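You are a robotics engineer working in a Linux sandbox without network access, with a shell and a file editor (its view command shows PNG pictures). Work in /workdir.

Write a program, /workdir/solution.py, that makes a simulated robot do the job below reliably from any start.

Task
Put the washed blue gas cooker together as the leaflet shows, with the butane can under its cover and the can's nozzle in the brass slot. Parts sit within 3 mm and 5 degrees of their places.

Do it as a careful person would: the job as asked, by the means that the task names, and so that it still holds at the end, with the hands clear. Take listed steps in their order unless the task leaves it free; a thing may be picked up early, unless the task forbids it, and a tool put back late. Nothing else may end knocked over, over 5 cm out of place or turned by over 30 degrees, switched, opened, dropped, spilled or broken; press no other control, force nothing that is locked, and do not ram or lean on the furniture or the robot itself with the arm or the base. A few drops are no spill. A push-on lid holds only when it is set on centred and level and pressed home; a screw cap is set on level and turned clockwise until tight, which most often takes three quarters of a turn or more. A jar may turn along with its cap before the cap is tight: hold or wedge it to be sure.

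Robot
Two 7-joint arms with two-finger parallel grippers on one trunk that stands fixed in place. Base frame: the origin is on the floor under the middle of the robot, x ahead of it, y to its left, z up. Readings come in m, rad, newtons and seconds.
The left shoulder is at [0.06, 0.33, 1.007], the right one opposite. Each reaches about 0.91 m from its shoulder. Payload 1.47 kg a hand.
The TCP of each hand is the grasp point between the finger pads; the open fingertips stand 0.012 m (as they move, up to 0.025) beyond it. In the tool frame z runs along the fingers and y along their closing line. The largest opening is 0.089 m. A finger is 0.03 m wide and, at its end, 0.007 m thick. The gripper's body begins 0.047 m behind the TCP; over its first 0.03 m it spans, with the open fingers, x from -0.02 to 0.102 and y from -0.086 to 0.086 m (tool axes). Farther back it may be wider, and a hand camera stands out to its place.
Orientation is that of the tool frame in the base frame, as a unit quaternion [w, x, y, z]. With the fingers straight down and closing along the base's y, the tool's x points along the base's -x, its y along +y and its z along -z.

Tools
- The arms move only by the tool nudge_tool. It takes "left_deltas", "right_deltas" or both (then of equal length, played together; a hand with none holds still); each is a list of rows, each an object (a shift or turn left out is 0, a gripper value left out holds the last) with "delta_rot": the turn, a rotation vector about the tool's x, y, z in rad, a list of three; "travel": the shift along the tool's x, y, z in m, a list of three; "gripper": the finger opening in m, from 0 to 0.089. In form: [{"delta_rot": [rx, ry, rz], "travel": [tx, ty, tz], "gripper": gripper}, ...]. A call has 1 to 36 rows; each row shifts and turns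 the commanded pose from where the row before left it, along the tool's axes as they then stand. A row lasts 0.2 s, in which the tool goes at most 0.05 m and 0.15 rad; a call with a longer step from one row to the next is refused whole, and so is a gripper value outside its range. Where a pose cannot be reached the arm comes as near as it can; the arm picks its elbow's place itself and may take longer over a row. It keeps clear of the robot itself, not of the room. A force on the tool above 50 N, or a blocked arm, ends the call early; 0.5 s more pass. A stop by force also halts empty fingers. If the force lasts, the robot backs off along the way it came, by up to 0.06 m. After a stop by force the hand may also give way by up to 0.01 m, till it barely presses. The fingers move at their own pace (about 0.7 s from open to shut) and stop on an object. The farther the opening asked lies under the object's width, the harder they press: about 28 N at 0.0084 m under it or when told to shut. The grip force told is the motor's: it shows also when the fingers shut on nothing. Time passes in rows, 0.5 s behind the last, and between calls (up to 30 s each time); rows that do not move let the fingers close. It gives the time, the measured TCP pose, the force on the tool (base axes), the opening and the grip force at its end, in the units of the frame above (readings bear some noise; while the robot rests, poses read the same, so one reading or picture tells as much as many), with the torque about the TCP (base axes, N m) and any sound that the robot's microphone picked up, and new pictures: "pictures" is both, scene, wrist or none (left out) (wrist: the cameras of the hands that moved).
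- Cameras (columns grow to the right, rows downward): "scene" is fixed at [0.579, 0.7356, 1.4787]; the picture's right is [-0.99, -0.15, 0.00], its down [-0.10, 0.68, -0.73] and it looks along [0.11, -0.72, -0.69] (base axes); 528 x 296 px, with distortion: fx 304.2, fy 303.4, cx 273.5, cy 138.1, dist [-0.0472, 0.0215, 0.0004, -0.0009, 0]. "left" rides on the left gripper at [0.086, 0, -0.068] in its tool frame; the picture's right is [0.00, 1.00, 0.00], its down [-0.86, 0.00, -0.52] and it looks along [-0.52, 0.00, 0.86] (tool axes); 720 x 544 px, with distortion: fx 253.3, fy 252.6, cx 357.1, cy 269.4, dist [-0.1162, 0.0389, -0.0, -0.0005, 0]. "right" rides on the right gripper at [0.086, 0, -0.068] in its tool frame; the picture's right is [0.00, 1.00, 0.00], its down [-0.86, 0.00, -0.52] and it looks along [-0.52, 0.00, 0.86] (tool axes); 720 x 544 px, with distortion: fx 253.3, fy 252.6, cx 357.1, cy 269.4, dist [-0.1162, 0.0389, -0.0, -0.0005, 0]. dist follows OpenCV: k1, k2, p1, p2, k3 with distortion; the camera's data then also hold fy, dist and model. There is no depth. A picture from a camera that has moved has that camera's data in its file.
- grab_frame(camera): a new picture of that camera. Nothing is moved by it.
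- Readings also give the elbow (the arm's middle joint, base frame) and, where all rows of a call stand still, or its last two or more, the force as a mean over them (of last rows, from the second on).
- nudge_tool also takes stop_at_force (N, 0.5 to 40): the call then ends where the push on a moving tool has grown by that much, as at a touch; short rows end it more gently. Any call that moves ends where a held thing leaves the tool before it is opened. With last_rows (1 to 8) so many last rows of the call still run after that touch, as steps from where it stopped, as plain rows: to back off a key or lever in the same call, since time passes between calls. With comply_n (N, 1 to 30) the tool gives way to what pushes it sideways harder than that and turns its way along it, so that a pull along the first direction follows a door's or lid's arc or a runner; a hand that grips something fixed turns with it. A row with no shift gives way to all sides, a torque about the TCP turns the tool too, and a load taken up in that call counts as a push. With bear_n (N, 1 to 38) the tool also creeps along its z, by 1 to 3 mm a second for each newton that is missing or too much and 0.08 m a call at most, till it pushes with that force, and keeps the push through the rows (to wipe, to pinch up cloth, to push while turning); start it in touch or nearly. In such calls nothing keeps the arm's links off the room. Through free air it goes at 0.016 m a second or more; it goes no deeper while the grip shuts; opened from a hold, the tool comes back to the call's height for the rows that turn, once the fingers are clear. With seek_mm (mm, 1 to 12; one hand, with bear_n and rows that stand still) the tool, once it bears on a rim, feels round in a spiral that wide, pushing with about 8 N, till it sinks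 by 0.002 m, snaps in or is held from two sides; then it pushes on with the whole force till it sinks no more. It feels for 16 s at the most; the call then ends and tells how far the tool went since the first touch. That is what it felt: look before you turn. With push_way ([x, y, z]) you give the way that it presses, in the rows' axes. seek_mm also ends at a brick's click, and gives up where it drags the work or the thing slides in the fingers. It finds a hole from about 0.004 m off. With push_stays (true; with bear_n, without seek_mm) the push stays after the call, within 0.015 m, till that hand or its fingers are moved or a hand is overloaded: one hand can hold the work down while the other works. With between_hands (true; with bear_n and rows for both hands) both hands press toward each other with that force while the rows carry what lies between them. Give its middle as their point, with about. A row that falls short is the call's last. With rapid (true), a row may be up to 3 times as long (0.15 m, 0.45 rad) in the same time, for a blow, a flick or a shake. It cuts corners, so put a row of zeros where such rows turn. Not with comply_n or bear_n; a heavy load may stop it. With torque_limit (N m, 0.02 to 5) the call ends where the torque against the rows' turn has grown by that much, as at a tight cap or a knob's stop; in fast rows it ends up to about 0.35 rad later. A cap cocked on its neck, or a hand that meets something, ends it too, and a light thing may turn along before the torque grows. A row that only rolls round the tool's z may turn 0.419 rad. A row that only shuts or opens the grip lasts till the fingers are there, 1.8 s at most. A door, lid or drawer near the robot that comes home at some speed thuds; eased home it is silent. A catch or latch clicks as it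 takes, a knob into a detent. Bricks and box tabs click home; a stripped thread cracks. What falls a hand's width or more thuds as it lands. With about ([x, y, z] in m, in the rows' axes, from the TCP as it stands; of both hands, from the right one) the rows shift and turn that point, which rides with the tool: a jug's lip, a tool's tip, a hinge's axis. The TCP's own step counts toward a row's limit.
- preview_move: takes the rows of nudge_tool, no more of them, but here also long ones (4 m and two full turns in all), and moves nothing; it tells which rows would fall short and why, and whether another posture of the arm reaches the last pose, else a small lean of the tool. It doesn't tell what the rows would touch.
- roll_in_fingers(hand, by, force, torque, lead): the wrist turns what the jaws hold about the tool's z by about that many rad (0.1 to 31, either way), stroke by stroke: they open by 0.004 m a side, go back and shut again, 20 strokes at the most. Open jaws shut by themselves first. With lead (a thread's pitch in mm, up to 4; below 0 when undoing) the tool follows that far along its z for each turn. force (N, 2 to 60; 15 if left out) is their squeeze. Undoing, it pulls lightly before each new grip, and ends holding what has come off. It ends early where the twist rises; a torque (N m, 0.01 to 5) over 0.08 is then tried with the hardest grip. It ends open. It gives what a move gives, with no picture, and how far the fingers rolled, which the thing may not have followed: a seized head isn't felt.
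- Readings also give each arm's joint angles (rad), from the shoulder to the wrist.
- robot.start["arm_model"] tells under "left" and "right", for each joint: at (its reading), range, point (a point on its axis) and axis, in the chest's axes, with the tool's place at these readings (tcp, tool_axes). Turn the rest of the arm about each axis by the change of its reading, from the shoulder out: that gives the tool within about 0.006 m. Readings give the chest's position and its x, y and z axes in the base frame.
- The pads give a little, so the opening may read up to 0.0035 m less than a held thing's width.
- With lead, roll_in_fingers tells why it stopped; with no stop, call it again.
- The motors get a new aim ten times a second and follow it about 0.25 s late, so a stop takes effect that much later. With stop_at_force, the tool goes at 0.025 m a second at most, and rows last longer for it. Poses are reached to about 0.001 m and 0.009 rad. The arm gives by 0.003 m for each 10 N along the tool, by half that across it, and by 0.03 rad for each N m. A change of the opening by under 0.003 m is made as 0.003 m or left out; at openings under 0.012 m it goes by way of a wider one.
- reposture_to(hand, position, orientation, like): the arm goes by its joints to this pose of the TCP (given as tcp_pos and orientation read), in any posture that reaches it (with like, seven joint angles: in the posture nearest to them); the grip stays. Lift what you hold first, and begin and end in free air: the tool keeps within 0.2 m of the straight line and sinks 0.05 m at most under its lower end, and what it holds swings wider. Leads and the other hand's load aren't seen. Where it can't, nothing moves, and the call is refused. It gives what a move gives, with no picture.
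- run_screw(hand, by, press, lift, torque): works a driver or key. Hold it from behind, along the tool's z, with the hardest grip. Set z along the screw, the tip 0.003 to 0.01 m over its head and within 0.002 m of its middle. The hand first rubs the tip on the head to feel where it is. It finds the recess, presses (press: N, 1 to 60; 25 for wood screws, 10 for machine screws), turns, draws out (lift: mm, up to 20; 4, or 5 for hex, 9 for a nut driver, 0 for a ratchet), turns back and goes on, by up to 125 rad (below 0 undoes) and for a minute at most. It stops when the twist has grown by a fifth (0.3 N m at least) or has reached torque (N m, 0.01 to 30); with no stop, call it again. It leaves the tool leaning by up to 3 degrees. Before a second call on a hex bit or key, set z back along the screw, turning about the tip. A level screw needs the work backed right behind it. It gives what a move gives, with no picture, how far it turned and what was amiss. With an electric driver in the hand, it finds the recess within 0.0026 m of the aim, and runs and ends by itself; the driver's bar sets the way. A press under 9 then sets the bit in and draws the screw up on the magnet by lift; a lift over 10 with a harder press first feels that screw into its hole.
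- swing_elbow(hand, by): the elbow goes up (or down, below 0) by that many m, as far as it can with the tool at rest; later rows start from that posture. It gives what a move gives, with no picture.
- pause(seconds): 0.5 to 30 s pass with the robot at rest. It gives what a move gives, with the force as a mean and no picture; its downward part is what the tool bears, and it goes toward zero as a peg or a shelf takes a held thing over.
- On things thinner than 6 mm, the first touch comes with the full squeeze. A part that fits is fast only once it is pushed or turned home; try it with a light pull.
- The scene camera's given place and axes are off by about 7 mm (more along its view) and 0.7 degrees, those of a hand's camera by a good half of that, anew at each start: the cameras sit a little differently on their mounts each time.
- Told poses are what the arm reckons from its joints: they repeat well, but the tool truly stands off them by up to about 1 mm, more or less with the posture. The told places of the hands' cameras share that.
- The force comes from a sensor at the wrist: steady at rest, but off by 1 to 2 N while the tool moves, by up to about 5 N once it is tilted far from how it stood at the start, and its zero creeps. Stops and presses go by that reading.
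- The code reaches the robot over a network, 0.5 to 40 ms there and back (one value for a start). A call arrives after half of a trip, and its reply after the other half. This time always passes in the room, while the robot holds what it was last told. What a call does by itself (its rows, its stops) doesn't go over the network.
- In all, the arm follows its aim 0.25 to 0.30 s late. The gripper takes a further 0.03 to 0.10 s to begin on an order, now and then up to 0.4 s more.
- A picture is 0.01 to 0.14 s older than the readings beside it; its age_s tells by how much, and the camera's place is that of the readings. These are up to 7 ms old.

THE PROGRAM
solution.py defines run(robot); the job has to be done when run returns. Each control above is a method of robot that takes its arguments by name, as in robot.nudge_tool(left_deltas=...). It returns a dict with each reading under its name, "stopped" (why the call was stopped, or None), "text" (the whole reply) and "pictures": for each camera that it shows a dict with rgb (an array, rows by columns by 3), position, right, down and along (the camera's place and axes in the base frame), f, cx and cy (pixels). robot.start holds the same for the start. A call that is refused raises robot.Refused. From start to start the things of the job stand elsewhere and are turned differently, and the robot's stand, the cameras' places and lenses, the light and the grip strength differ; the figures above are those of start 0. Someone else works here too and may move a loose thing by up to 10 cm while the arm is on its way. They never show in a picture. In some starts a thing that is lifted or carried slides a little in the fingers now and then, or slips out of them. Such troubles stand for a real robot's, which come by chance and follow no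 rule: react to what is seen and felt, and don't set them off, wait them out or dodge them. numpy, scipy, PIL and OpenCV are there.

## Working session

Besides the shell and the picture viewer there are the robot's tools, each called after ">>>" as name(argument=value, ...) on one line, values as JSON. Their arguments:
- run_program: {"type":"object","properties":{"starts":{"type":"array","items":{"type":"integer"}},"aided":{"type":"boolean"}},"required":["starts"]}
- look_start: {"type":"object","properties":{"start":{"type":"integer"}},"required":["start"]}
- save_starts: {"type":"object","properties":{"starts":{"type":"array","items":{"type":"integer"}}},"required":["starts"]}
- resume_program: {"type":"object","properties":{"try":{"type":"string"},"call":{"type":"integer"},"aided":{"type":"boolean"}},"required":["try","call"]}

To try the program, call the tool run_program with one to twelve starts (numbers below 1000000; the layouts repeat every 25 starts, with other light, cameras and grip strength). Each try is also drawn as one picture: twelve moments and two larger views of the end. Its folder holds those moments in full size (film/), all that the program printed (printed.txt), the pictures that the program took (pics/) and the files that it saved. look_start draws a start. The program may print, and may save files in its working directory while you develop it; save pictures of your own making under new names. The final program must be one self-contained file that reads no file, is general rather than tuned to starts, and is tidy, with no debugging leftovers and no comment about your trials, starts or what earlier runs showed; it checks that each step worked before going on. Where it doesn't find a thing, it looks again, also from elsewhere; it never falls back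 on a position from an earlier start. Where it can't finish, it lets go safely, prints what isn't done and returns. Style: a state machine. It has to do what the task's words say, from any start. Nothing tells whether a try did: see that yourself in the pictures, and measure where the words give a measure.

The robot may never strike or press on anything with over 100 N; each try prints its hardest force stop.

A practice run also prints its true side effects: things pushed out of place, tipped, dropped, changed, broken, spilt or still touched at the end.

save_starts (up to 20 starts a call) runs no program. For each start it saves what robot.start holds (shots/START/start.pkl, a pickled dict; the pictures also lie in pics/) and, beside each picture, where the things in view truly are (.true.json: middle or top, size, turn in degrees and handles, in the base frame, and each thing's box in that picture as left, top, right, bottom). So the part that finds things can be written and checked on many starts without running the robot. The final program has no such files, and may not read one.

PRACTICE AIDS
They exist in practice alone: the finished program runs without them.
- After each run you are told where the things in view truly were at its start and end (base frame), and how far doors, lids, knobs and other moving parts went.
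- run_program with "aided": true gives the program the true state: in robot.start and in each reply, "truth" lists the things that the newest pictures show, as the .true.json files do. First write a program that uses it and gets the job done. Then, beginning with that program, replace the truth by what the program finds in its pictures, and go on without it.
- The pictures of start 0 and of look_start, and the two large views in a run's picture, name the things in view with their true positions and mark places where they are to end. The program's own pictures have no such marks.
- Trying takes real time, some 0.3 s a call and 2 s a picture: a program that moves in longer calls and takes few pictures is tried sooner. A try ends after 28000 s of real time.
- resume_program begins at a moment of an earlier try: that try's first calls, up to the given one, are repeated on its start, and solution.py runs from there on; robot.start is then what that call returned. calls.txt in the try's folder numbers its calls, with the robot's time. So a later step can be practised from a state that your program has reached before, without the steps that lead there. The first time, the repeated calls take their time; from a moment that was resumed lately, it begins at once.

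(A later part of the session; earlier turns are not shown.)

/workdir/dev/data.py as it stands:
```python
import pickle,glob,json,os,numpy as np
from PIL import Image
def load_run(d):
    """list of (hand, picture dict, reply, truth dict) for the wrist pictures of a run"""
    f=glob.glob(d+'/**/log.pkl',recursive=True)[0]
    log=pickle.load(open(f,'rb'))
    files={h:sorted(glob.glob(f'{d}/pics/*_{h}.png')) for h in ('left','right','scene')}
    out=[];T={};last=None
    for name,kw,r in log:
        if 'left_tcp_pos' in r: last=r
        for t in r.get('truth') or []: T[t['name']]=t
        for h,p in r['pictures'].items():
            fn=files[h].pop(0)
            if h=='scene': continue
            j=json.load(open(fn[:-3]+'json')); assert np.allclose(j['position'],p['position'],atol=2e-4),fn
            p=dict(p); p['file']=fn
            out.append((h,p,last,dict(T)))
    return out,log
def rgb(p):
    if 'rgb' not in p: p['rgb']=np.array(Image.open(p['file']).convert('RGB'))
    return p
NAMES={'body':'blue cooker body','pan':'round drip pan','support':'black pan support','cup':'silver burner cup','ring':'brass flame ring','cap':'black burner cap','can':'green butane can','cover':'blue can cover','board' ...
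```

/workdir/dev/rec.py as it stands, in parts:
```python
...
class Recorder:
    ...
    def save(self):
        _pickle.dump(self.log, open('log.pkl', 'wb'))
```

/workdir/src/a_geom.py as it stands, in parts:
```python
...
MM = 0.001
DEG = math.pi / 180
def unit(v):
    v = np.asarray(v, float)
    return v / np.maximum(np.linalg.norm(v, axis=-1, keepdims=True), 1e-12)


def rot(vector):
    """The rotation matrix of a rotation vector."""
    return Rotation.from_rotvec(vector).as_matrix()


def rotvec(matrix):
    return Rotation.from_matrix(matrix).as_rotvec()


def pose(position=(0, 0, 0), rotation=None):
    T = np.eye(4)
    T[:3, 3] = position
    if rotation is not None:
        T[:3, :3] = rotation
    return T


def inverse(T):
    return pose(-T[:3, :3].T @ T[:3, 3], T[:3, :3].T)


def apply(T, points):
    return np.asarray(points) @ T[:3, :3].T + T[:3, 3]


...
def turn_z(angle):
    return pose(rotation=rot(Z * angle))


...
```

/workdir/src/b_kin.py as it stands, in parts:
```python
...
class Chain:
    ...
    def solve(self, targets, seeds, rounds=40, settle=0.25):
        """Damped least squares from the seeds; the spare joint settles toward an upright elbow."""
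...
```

```bash
cd /workdir; python3 - <<'EOF'
from PIL import Image
def tile(L,out,cols,size):
    W=Image.new('RGB',(size[0]*cols,size[1]*((len(L)+cols-1)//cols)))
    for k,(f,c,w) in enumerate(L):
        h=w*size[1]//size[0]
        im=Image.open(f).convert('RGB').crop((c[0]-w//2,c[1]-h//2,c[0]+w//2,c[1]+h//2)).rotate(180).resize(size,Image.BICUBIC)
        W.paste(im,(size[0]*(k%cols),size[1]*(k//cols)))
    W.save(out)
A='runs/008_start13/pics/';B='runs/008_start22/pics/';C='runs/006_start21/pics/'
tile([(A+'061_right.png',(350,230),220),(A+'056_right.png',(340,270),260),(C+'006_right.png',(420,200),380),
      (C+'034_right.png',(370,320),240),(A+'076_right.png',(350,250),220),(C+'025_right.png',(350,260),240),
      (A+'134_left.png',(365,250),140),(A+'153_left.png',(365,250),140),(C+'055_left.png',(350,250),130),
      (A+'176_left.png',(360,260),130),(A+'144_left.png',(360,260),130),(A+'167_left.png',(360,250),230)],'v/a.png',3,(560,400))
EOF
```

```text
(no output)
```

View /workdir/v/a.png

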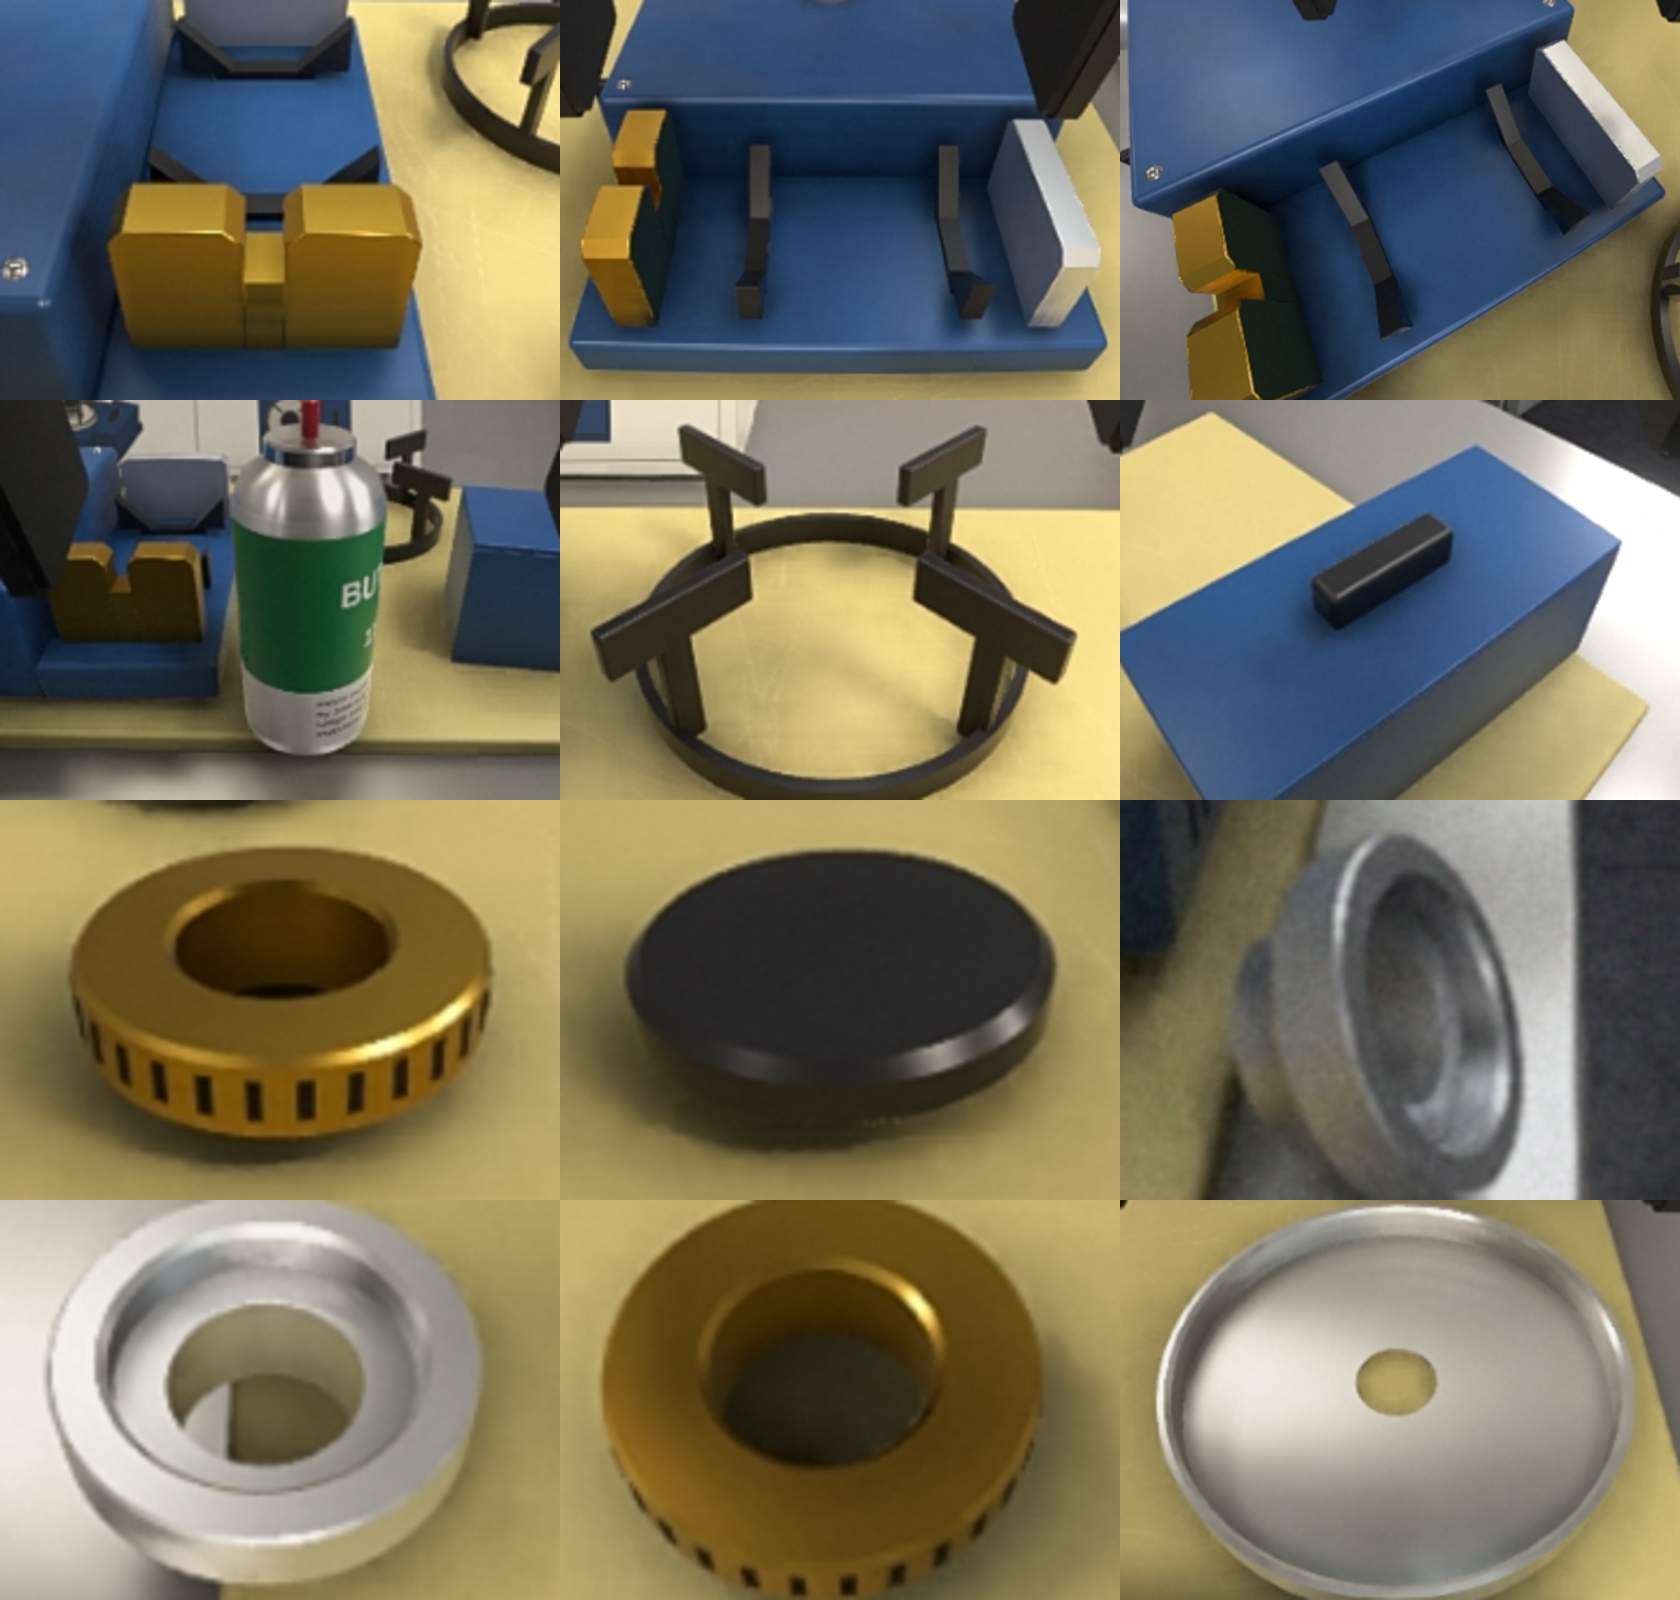

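```bash
cd /workdir; cat > src/c_shapes.py <<'EOF'

# ------------------------------------------------------------------------------------------------ shapes
# A shape gives the distance of points from its surface, and samples along its edges.  A sample is one row:
# a point on the core of a rounded edge, the edge's direction, the normals of its two faces, its radius,
# its colour, and whether it shows also where both faces are seen.  Shapes are written down in millimetres.

ANY, BLUE, BRASS, BLACK, SILVER, GREEN, YELLOW = range(7)
POINT, ALONG, FACE_A, FACE_B, RADIUS, COLOUR, CREASE = slice(0, 3), slice(3, 6), slice(6, 9), slice(9, 12), 12, 13, 14


def samples(points, along, face_a, face_b, radius, colour, crease):
    rows = np.empty((len(points), 15))
    rows[:, POINT], rows[:, ALONG], rows[:, FACE_A], rows[:, FACE_B] = points, along, face_a, face_b
    rows[:, RADIUS:] = radius, colour, crease
    return rows


def spread(start, end, pitch):
    count = max(1, int(round(np.linalg.norm(np.subtract(end, start)) / pitch)))
    return start + np.subtract(end, start) * ((np.arange(count) + 0.5) / count)[:, None]


class Box:
    """A box with rounded edges.  It shows no edges when its pitch is None."""

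    def __init__(self, xs, ys, zs, colour=ANY, radius=0.0, pitch=None, crease=False, frame=None):
        low, high = np.array([xs, ys, zs], float).T * MM
        self.frame = (np.eye(4) if frame is None else frame) @ pose((low + high) / 2)
        self.half, self.radius, self.colour = np.abs(high - low) / 2, radius * MM, colour
        self.corners = apply(self.frame, np.array(list(itertools.product((-1, 1), repeat=3))) * self.half)
        rows = [np.empty((0, 15))]
        core, R = self.half - self.radius, self.frame[:3, :3]
        for k, sa, sb in itertools.product(range(3) if pitch else (), (-1, 1), (-1, 1)):
            a, b = np.eye(3)[(k + 1) % 3] * sa, np.eye(3)[(k + 2) % 3] * sb
            reach = np.eye(3)[k] * max(core[k] - MM, 0)
            points = apply(self.frame, spread(core * (a + b) - reach, core * (a + b) + reach, pitch * MM))
            rows.append(samples(points, R[:, k], R @ a, R @ b, self.radius, colour, crease))
        self.edges = np.vstack(rows)

    def distance(self, points):
        q = np.abs((points - self.frame[:3, 3]) @ self.frame[:3, :3]) - self.half + self.radius
        outside = np.maximum(q, 0)
        return np.sqrt(np.einsum("ij,ij->i", outside, outside)) + np.minimum(q.max(1), 0) - self.radius


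class Lathe:
    """A solid of revolution about z.  Its profile runs anticlockwise through (r, z[, radius[, crease]])."""

    CELL = 0.5 * MM

    def __init__(self, profile, colour, pitch=3.0, centre=(0, 0)):
        table = np.array([(*row, 0, 0)[:4] for row in profile], float) * [MM, MM, MM, 1]
        self.outline, self.colour, self.centre = table[:, :2], colour, np.array([*centre, 0.0]) * MM
        sides = np.roll(self.outline, -1, 0) - self.outline
        normals = unit(sides[:, ::-1] * [1, -1])
        rows = []
        for (r, z, radius, crease), before, after, side in zip(table, np.roll(normals, 1, 0), normals, sides):
            convex = before[0] * after[1] - before[1] * after[0] > 1e-6
            if r > 0 and (convex or crease):
                core = np.array([r, z]) - radius * (before + after) / (1 + before @ after)
                count = int(np.clip(2 * math.pi * r / (pitch * MM), 12, 120))
                a = (np.arange(count) + 0.5) * 2 * math.pi / count
                out = np.c_[np.cos(a), np.sin(a), 0 * a]
                rows.append(samples(self.centre + out * core[0] + Z * core[1], np.cross(Z, out),
                                    out * before[0] + Z * before[1], out * after[0] + Z * after[1],
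                                    radius, colour, crease))
            if after[0] > 0.999 and side[1] > 4 * MM:
                points = self.centre + spread(Z * (z + MM), Z * (z + side[1] - MM), pitch * MM)
                rows += [samples(points, Z * sign, 0, 0, r, colour, 0) for sign in (-1, 1)]
        self.edges = np.vstack(rows)
        r, low, high = self.outline[:, 0].max(), self.outline[:, 1].min(), self.outline[:, 1].max()
        self.corners = self.centre + np.array(list(itertools.product((-r, r), (-r, r), (low, high))))
        self.origin = np.array([0, low - 0.02])
        self.table = None

    def tabulate(self):
        outline = self.outline
        if outline[:, 0].min() <= 0:
            outline = np.where(outline <= [0, -np.inf], [-1, 0] + outline * [0, 1], outline)
        contour = (outline / MM).astype(np.float32)
        rs, zs = (np.arange(a, b + 0.02, self.CELL) / MM for a, b in zip(self.origin, self.outline.max(0)))
        return np.array([[-cv2.pointPolygonTest(contour, (r, z), True) * MM for z in zs] for r in rs])

    def distance(self, points):
        if self.table is None:
            self.table = self.tabulate()
        p = points - self.centre
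        cell = (np.stack([np.hypot(p[:, 0], p[:, 1]), p[:, 2]]) - self.origin[:, None]) / self.CELL
        inside = np.clip(cell, 0, np.array(self.table.shape)[:, None] - 1)
        near = ndimage.map_coordinates(self.table, inside, order=1)
        beyond = np.hypot(*(cell - inside)) * self.CELL
        return np.where(beyond > 0, np.hypot(near, beyond), near)


class Shape:
    """Boxes and lathes joined into one rigid thing."""

    def __init__(self, solids, marks=()):
        self.solids = solids
        corners = np.vstack([s.corners for s in solids])
        self.low, self.high = corners.min(0), corners.max(0)
        self.middle, self.reach = (self.low + self.high) / 2, np.linalg.norm(self.high - self.low) / 2
        edges = []
        for solid in solids:
            rows = solid.edges
            surface = rows[:, POINT] + unit(rows[:, FACE_A] + rows[:, FACE_B]) * rows[:, RADIUS, None]
            for other in solids:
                if other is not solid and len(rows):
                    free = other.distance(surface) > 0.3 * MM
                    rows, surface = rows[free], surface[free]
            edges.append(rows)
        self.edges = np.vstack(edges + list(marks))

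    def distance(self, points):
        return np.min([solid.distance(points) for solid in self.solids], 0)

    def hides(self, points, eye):
        """Which points the shape hides from the eye; all in the shape's own frame."""
        ray = eye - points
        length = np.linalg.norm(ray, axis=1)
        ray /= length[:, None]
        hidden = np.zeros(len(points), bool)
        inverse_ray = 1 / np.where(np.abs(ray) < 1e-9, 1e-9, ray)
        for solid in self.solids:
            ends = (np.array([solid.corners.min(0), solid.corners.max(0)])[:, None] - points) * inverse_ray
            t, leave = np.maximum(ends.min(0).max(1), 1.5 * MM), np.minimum(ends.max(0).min(1), length)
            live = np.flatnonzero((t < leave) & ~hidden)
            for _ in range(30):
                if not len(live):
                    break
                d = solid.distance(points[live] + ray[live] * t[live, None])
                hidden[live[d < -0.15 * MM]] = True
                t[live] += np.maximum(d, 0.9 * MM)
                live = live[~hidden[live] & (t[live] < leave[live])]
        return hidden


def visible_edges(rows, eye):
    """The samples that show from the eye: their rows, surface points, outward normals, and which are outlines."""
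    along = rows[:, ALONG]
    sight = eye - rows[:, POINT]
    sight -= along * (sight * along).sum(1, keepdims=True)
    span = np.linalg.norm(sight, axis=1)
    sight /= span[:, None]
    radius = rows[:, RADIUS]
    lean = np.minimum(radius / span, 0.99)
    a, b = ((rows[:, face] * sight).sum(1) - lean for face in (FACE_A, FACE_B))
    middle = rows[:, FACE_A] + rows[:, FACE_B]
    rod = ~middle.any(1)
    out = np.cross(along, sight)
    out *= np.where(rod | ((out * middle).sum(1) >= 0), 1, -1)[:, None]
    outline = rod | (a * b < 0)
    crease = ~outline & (a > 0) & (rows[:, CREASE] > 0)
    normal = np.where(outline[:, None], out * np.sqrt(1 - lean ** 2)[:, None] + sight * lean[:, None], unit(middle))
    keep = outline | crease
    return rows[keep], (rows[:, POINT] + normal * radius[:, None])[keep], out[keep], outline[keep]
EOF
cat > src/e_fit.py <<'EOF'

# ------------------------------------------------------------------------------------------ edge fitting


def ramp(value, low, high):
    return np.clip((value - low) / (high - low), 0, 1)


def told_camera(picture):
    u, _, v = np.linalg.svd(np.array([picture["right"], picture["down"], picture["along"]]).T)
    return pose(picture["position"], u @ v)


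class View:
    """One picture of a hand camera, with its colour classes and the pose of the hand that took it."""

    def __init__(self, picture, opening, lens):
        self.lens, self.hand = lens, hand_shape(opening)
        self.tool = told_camera(picture) @ inverse(NOMINAL_MOUNT)
        self.focal = np.array([picture["f"], picture.get("fy", picture["f"])])
        self.centre = np.array([picture["cx"], picture["cy"]])
        self.dist = np.array(picture.get("dist", np.zeros(5)), float)
        self.size = np.array(picture["rgb"].shape[1::-1])
        self.image = cv2.GaussianBlur(np.asarray(picture["rgb"], np.float32), (0, 0), 0.7)
        self.classes = self.classify()

    def classify(self):
        """How well each pixel suits each colour class, after evening out the picture's colour cast."""
        image = cv2.GaussianBlur(self.image, (0, 0), 0.7) + 4
        few = image[::4, ::4].reshape(-1, 3)
        white = np.ones(3)
        for limit in (0.3, 0.16, 0.1):
            even = few / white
            grey = few[(np.ptp(even, axis=1) < limit * even.max(1)) & (few.min(1) > 70) & (few.max(1) < 245)]
            if len(grey) > 200:
                white = np.median(grey / grey.mean(1, keepdims=True), 0)
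        r, g, b = np.moveaxis(image / white.astype(np.float32), 2, 0)
        top, least = np.maximum(np.maximum(r, g), b), np.minimum(np.minimum(r, g), b)
        light = top / np.percentile(few.max(1), 85)
        warm, tint = (r - b) / (r + b), 1 - least / top
        classes = np.ones((7, *r.shape), np.float32)
        classes[BLUE] = ramp(-warm, 0.1, 0.2) * ramp(b / g, 1.0, 1.1) * ramp(b - r, 8, 16)
        classes[BRASS] = ramp(warm, 0.36, 0.5) * ramp(r / g, 1.08, 1.2)
        classes[BLACK] = ramp(-light, -0.5, -0.36) * ramp(least - top, -26, -14)
        classes[SILVER] = ramp(-tint, -0.3, -0.18) * ramp(light, 0.25, 0.4)
        classes[GREEN] = ramp(g / r, 1.2, 1.4) * ramp(g / b, 1.1, 1.25) * ramp(g - r, 10, 20)
        classes[YELLOW] = ramp(warm, 0.1, 0.18) * (1 - classes[BRASS]) * ramp(r / g, 0.9, 0.98) * ramp(light, 0.25, 0.4)
        return classes

    @property
    def camera(self):
        return self.tool @ self.lens.mount

    def pixels(self, local):
        """Where points given in the camera's frame show."""
        depth = np.maximum(local[..., 2], 1e-3)
        x, y = np.clip(local[..., 0] / depth, -3, 3), np.clip(local[..., 1] / depth, -3, 3)
        k1, k2, p1, p2, k3 = self.dist
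        r2 = x * x + y * y
        scale = 1 + r2 * (k1 + r2 * (k2 + r2 * k3))
        bent = np.stack([x * scale + 2 * p1 * x * y + p2 * (r2 + 2 * x * x),
                         y * scale + p1 * (r2 + 2 * y * y) + 2 * p2 * x * y], -1)
        return bent * self.focal + self.centre

    def project(self, points):
        return self.pixels(apply(inverse(self.camera), points))

    def within(self, pixels, border=6):
        return ((pixels > border) & (pixels < self.size - border)).all(-1)

    @staticmethod
    def read(image, pixels):
        flat = pixels.reshape(-1, pixels.shape[-2], 2).astype(np.float32)
        values = [cv2.remap(image, flat[k:k + 30000], None, cv2.INTER_LINEAR, borderMode=cv2.BORDER_REPLICATE)
                  for k in range(0, len(flat), 30000)]
        return np.concatenate(values).reshape(*pixels.shape[:-1], *image.shape[2:])


class Lens:
    """Where a hand's camera truly sits on the tool."""

    def __init__(self):
        self.mount = NOMINAL_MOUNT.copy()


class Trace:
    """The visible edge samples of one shape in one view, and the picture's edges nearest to them."""

    STEP = 0.5

    def __init__(self, view, shape, T, others=()):
        self.view = view
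        eye = view.camera[:3, 3]
        rows, points, out, outline = visible_edges(shape.edges, apply(inverse(T), eye))
        world = apply(T, points)
        keep = view.within(view.project(world))
        probe = world + out @ T[:3, :3].T * np.where(outline, 0.4 * MM, 0)[:, None]
        blockers = [(shape, T), *others] + ([] if shape is view.hand else [(view.hand, view.tool)])
        for other, place in blockers:
            back, live = inverse(place), np.flatnonzero(keep)
            keep[live[other.hides(apply(back, probe[live]), apply(back, eye))]] = False
        self.points, self.out, self.along = points[keep], out[keep], rows[keep, ALONG]
        self.outline, self.colour = outline[keep], rows[keep, COLOUR].astype(int)

    def place(self, T):
        """The samples in the camera's frame, their pixels, and the outward normals in the picture."""
        view = self.view
        M = inverse(view.camera) @ T
        local = apply(M, self.points)
        pixels = view.pixels(local)
        along = unit(view.pixels(local + self.along @ M[:3, :3].T * 0.2 * MM) - pixels)
        normals = along[:, ::-1] * [1, -1]
        outward = view.pixels(local + self.out @ M[:3, :3].T * 0.2 * MM) - pixels
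        return local, pixels, normals * np.where((normals * outward).sum(1) < 0, -1, 1)[:, None]

    def search(self, T, span):
        """Looks across each sample, up to span pixels far, for an edge with the right colour inside it."""
        view = self.view
        _, pixels, normals = self.place(T)
        offsets = np.arange(-span - 1, span + 1.01, self.STEP)
        line = pixels[:, None] + normals[:, None] * offsets[:, None]
        along = normals[:, None, ::-1] * [1, -1]
        profile = sum(view.read(view.image, line + along * k) for k in (-1.5, 0, 1.5)) / 3
        slope = np.linalg.norm(profile[:, 2:] - profile[:, :-2], axis=2) / (profile[:, 1:-1].max(2) + 60)
        suits = np.ones_like(slope)
        for colour in set(self.colour[self.outline]) - {ANY, SILVER}:
            mine = self.outline & (self.colour == colour)
            inside = view.read(view.classes[colour], line[mine, 1:-1] - normals[mine, None] * 1.8)
            suits[mine] = 0.25 + 0.75 * inside
        before, here, after = slope[:, :-2], slope[:, 1:-1], slope[:, 2:]
        merit = np.where((here >= before) & (here > after), np.sqrt(here) * suits[:, 1:-1], 0)
        merit *= np.exp(-0.5 * (offsets[2:-2] / (0.6 * span)) ** 2)
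        rows, best = np.arange(len(pixels)), merit.argmax(1)
        a, b, c = before[rows, best], here[rows, best], after[rows, best]
        offset = offsets[2:-2][best] + self.STEP * np.clip(0.5 * (a - c) / np.minimum(a - 2 * b + c, -1e-9), -1, 1)
        self.strength = ramp(b, 0.015, 0.07) * suits[:, 1:-1][rows, best] * (merit[rows, best] > 0)
        self.targets, self.normals, self.offset = pixels + normals * offset[:, None], normals, offset

    def equations(self, T, scale):
        """Weights and misses in pixels, and their slopes for moving the shape and for moving the camera."""
        view = self.view
        camera = view.camera
        local = apply(inverse(camera) @ T, self.points)
        pixels = view.pixels(local)
        miss = ((pixels - self.targets) * self.normals).sum(1)
        slope = np.stack([((view.pixels(local + e * 1e-5) - pixels) * self.normals).sum(1) for e in np.eye(3)], 1) / 1e-5
        weight = self.strength * np.where(self.outline, 1, 0.5) / (1 + (miss / scale) ** 2) ** 2
        world = slope @ camera[:3, :3].T
        by_shape = np.hstack([world, np.cross(self.points @ T[:3, :3].T, world)])
        return weight, miss, by_shape, -np.hstack([slope, np.cross(local, slope)])

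    def agreement(self):
        """The weighted count of samples that lie on an edge of the picture, and the count of all."""
        weight = np.where(self.outline, 1, 0.5)
        return (weight * ramp(self.strength, 0.1, 0.6) * ramp(-np.abs(self.offset), -1.5, -0.7)).sum(), weight.sum()


def nudged(T, step):
    """The pose after a small shift and a small turn about its own origin, both along the base's axes."""
    return pose(T[:3, 3] + step[:3], rot(step[3:]) @ T[:3, :3])


def offset_from(T, reference):
    return np.r_[T[:3, 3] - reference[:3, 3], rotvec(T[:3, :3] @ reference[:3, :3].T)]


class Fit:
    """A pose found in pictures, the share of the model's edges that bear it out, and how many were in view."""

    def __init__(self, T, score, seen):
        self.pose, self.score, self.seen = T, score, seen


def fit_pose(shape, T, views, others=(), spans=(8, 5, 3, 2, 2), slack=(0.02, 0.02, 0.02, 0.3, 0.3, 0.3), axes=None):
    """Moves a shape till its edges lie on those in the views.  slack says how far it may stray along the axes."""
    first = T
    turn = np.kron(np.eye(2), np.eye(3) if axes is None else axes)
    prior = turn @ np.diag(1 / np.square(slack)) @ turn.T
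    traces = []
    for k, span in enumerate(spans):
        if k % 2 == 0:
            traces = [t for t in (Trace(view, shape, T, others) for view in views) if len(t.points) > 5]
        for trace in traces:
            trace.search(T, span)
        for _ in range(3):
            A, b = prior.copy(), prior @ offset_from(T, first)
            for trace in traces:
                weight, miss, J, _ = trace.equations(T, max(0.5 * span, 0.8))
                A += J.T @ (J * weight[:, None])
                b += J.T @ (weight * miss)
            T = nudged(T, -np.linalg.solve(A, b))
    for trace in traces:
        trace.search(T, 2)
    good, seen = np.sum([(0, 0)] + [trace.agreement() for trace in traces], 0)
    return Fit(T, good / max(seen, 1), seen)
EOF
cat > dev/pm.py <<'EOF'
# parametric models for measuring (development only)
P=dict(
 bx=46,bh=65,bfoot=4,bay=20,br=3,bw=95,bl=130,px=-42,pr=11,pin=7,pch=2.5,
 kx=88,kw=34,k0=-77,k1=-62,kh=66,s0=64,s1=76,sh=66,sw=34,c0=-35,c1=47,ch=42,slot=5,slotz=48,
 # cover
 vw=38,vl=82,vh=70,hw=6.5,hl=23,hr=2,
 # support
 sro=65.5,sri=61.5,srh=9,spi=51,spo=61,spt=2.5,bi=33,bo=74,bz=45,bt=2.5,
 # pan
 nr=70.5,nri=68,nhole=12,nfl=1.5,nrb=70.5,nrf=68,
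 # cup
 ustem=17,uz=13,uin=19.5,ufl=17,uhole=12,
 # ring
 gz=6,gstub=18,ghole=13,
 # cap
 az=6,ach=2,
 # can
 cg0=28,cg1=88,csh=98,cnr=16,cn0=116,cn1=123,cnz=2.8,cbulge=22,
 # hand
 fw=15,ft=7,ftip=12,fstep=-8,fth=12,fpad=-25,palmx=37,palmz=-72,
)
NOMINAL_MOUNT = pose([0.0866, 0, -0.068], np.array([[0, 1, 0], [-0.8557, 0, -0.5175], [-0.5175, 0, 0.8557]]).T)
def make(name,p=P):
    g=type('G',(),p)
    if name=='body':
        return Shape([Box((-g.bl,g.bx),(-g.bw,g.bw),(g.bfoot,g.bh),BLUE,g.br,6),Box((-g.bl+5,g.bl),(-g.bw,g.bw),(g.bfoot,g.bay),BLUE,g.br,6),
            Lathe([(g.pin,60),(g.pr,60),(g.pr,83-g.pch),(g.pr-g.pch,83),(g.pin,83,0,1)],SILVER,2.5,(g.px,0)),
            Box((g.kx-g.kw,g.kx-g.slot),(g.k0,g.k1),(18,g.kh),ANY,3,4),Box((g.kx+g.slot,g.kx+g.kw),(g.k0,g.k1),(18,g.kh),ANY,3,4),
            Box((g.kx-10,g.kx+10),(g.k0,g.k1),(18,g.slotz),ANY,0.5,3),
            Box((g.kx-g.sw,g.kx+g.sw),(g.s0,g.s1),(18,g.sh),SILVER,3,4),
            *[Box((g.kx-32,g.kx+32),(c-3,c+3),(18,26),BLACK,0,4) for c in (g.c0,g.c1)],
            *[Box((g.kx+s*28,g.kx+s*32),(c-3,c+3),(18,g.ch),BLACK,0,4) for c in (g.c0,g.c1) for s in (-1,1)],
            Box((0,30),(-113,-95),(20,50))])
    if name=='cover':
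        return Shape([Box((-g.vw,g.vw),(-g.vl,g.vl),(0,g.vh),BLUE,0.3,5,True),Box((-g.hw,g.hw),(-g.hl,g.hl),(g.vh-4,84),BLACK,g.hr,3)])
    if name=='support':
        S=[Lathe([(g.sri,0),(g.sro,0),(g.sro,g.srh,.5),(g.sri,g.srh,.5)],BLACK,4)]
        for k in range(4):
            f=turn_z((45+90*k)*DEG)
            S+=[Box((g.spi,g.spo),(-g.spt,g.spt),(0,g.bz+2),BLACK,.7,4,frame=f),Box((g.bi,g.bo),(-g.bt,g.bt),(g.bz,57),BLACK,.7,4,frame=f)]
        return Shape(S)
    if name=='pan':
        return Shape([Lathe([(g.nhole,0),(g.nrb,0,1),(g.nr,16,.8),(g.nri,16,.8),(g.nrf,g.nfl,0,1),(g.nhole,g.nfl)],SILVER,4)])
    if name=='cup':
        return Shape([Lathe([(g.uhole,0),(g.ustem,0,.5),(g.ustem,g.uz),(26,g.uz,.5),(26,24,1),(g.uin,24,1,1),(g.uin,g.ufl),(g.uhole,g.ufl,0,1)],SILVER,2.5)])
    if name=='ring':
        return Shape([Lathe([(g.ghole,0),(g.gstub,0,.5),(g.gstub,g.gz),(27,g.gz,.3),(27,17,1.2),(g.ghole,17,1,1)],BRASS,2.5)])
    if name=='cap':
        return Shape([Lathe([(0,0),(12,0),(12,g.az),(28,g.az),(28,14-g.ach),(28-g.ach,14),(0,14)],BLACK,2.5)])
    if name=='can':
        return Shape([Lathe([(0,0),(28,0,2),(28,g.cg0,0,1),(28,g.cg1,0,1),(28,g.csh),(g.cbulge,(g.csh+g.cn0)/2+2),(g.cnr-1,g.cn0),(g.cnr,g.cn0),(g.cnr,g.cn1,.5,1),(g.cnz,g.cn1),(g.cnz,137),(0,137)],ANY,3)])
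def finger_reach(opening):
    y=0.035465-(0.0889-opening)/2
    return math.sqrt(0.055**2-y*y)-0.042039
def hand_shape(opening,p=P):
    g=type('G',(),p); w=opening/2/MM; dz=finger_reach(opening)/MM; S=[]
    for s in (-1,1):
        S+=[Box((-g.fw,g.fw),(s*w,s*(w+g.ft)),(g.fpad+dz,g.ftip+dz),BLACK,0.8,2),
            Box((-g.fw,g.fw),(s*(w+3),s*(w+g.fth)),(-40+dz,g.fstep+dz),BLACK,0.8,2),
            Box((-20,20),(s*(w+3),s*(w+36)),(-60+dz,-27+dz)),Box((-20,20),(s*12,s*(w+30)),(-100,-50+dz))]
    return Shape(S+[Box((-g.palmx,g.palmx),(-50,50),(-150,g.palmz),ANY,8)])
EOF
cat > dev/env.py <<'EOF'
import sys,time; sys.path.insert(0,'dev')
from data import *
for f in ('src/a_geom.py','src/b_kin.py','src/c_shapes.py','dev/pm.py','src/e_fit.py'): exec(compile(open(f).read(),f,'exec'))
np.set_printoptions(precision=2,suppress=True,linewidth=170)
def draw(view,items,centre=None,half=100,out=500,others=()):
    px=[]
    for sh,T in items:
        t=Trace(view,sh,T,others)
        if len(t.points): px.append((t.place(T)[1],t.outline))
    if centre is None:
        allp=np.vstack([p for p,o in px]) if px else np.array([[360,270.]])
        centre=(allp.min(0)+allp.max(0))/2; half=max(np.ptp(allp,axis=0).max()/2+8,20)
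    s=out/(2*half); M=np.array([[s,0,(half-centre[0])*s],[0,s,(half-centre[1])*s]])
    im=cv2.warpAffine(np.clip(view.image,0,255).astype(np.uint8),M,(out,out),flags=cv2.INTER_CUBIC)
    for p,o in px:
        for q,oo in zip(p@M[:,:2].T+M[:,2],o): cv2.circle(im,(int(q[0]*16),int(q[1]*16)),20,(255,0,0) if oo else (0,255,0),-1,cv2.LINE_AA,4)
    return im
def sheet(ims,cols,fn='v/a.png'):
    h,w=ims[0].shape[:2]; W=np.zeros((h*((len(ims)+cols-1)//cols),w*cols,3),np.uint8)
    for k,i in enumerate(ims): W[h*(k//cols):h*(k//cols+1),w*(k%cols):w*(k%cols+1)]=i
    Image.fromarray(W).save(fn)
def tpose(name,t):
    if name=='body': return pose([*t['centre'][:2],t['centre'][2]-0.0413],rot(Z*t['yaw']*DEG))@pose([0,0.009,0])
    return pose([*t['centre'][:2],t['centre'][2]-t['size'][2]/2],rot(Z*t['yaw']*DEG))
EOF
cat > dev/m1.py <<'EOF'
exec(open('dev/env.py').read())
CAL={('13','left'):[-3.8,-2.76,-0.53,-0.16,0.31,0.42],('13','right'):[1.99,5.06,-0.45,0.19,0.4,-0.23],('22','left'):[-1.71,1.72,-8.66,-0.5,0.35,-0.45],('22','right'):[1.99,-0.86,-1.6,-0.57,-0.19,0.04]}
def getviews(s):
    D,log=load_run(f'runs/008_start{s}'); L={}
    for h in ('left','right'):
        L[h]=Lens(); v=np.array(CAL[s,h]); L[h].mount=NOMINAL_MOUNT@pose(v[:3]*MM,rot(v[3:]*DEG))
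    V=[View(rgb(p),r[h+'_opening'],L[h]) for h,p,r,T in D]
    return V,L,{n:tpose(n,D[-1][3][NAMES[n]]) for n in list(NAMES)[:8]}
if __name__=='__main__':
    V,L,T=getviews('13')
    S={n:make(n) for n in T}
    ims=[draw(V[i],[(S[n],T[n])],out=560) for n,i in [('body',6),('body',13),('body',14),('support',17),('cover',19),('can',14)]]
    ims+=[draw(V[i],[(V[i].hand,V[i].tool)],out=560) for i in (6,22,42)]
    sheet(ims,3)
EOF
time python3 dev/m1.py
```

```text
real	0m4.579s
user	0m3.612s
sys	0m0.951s
```

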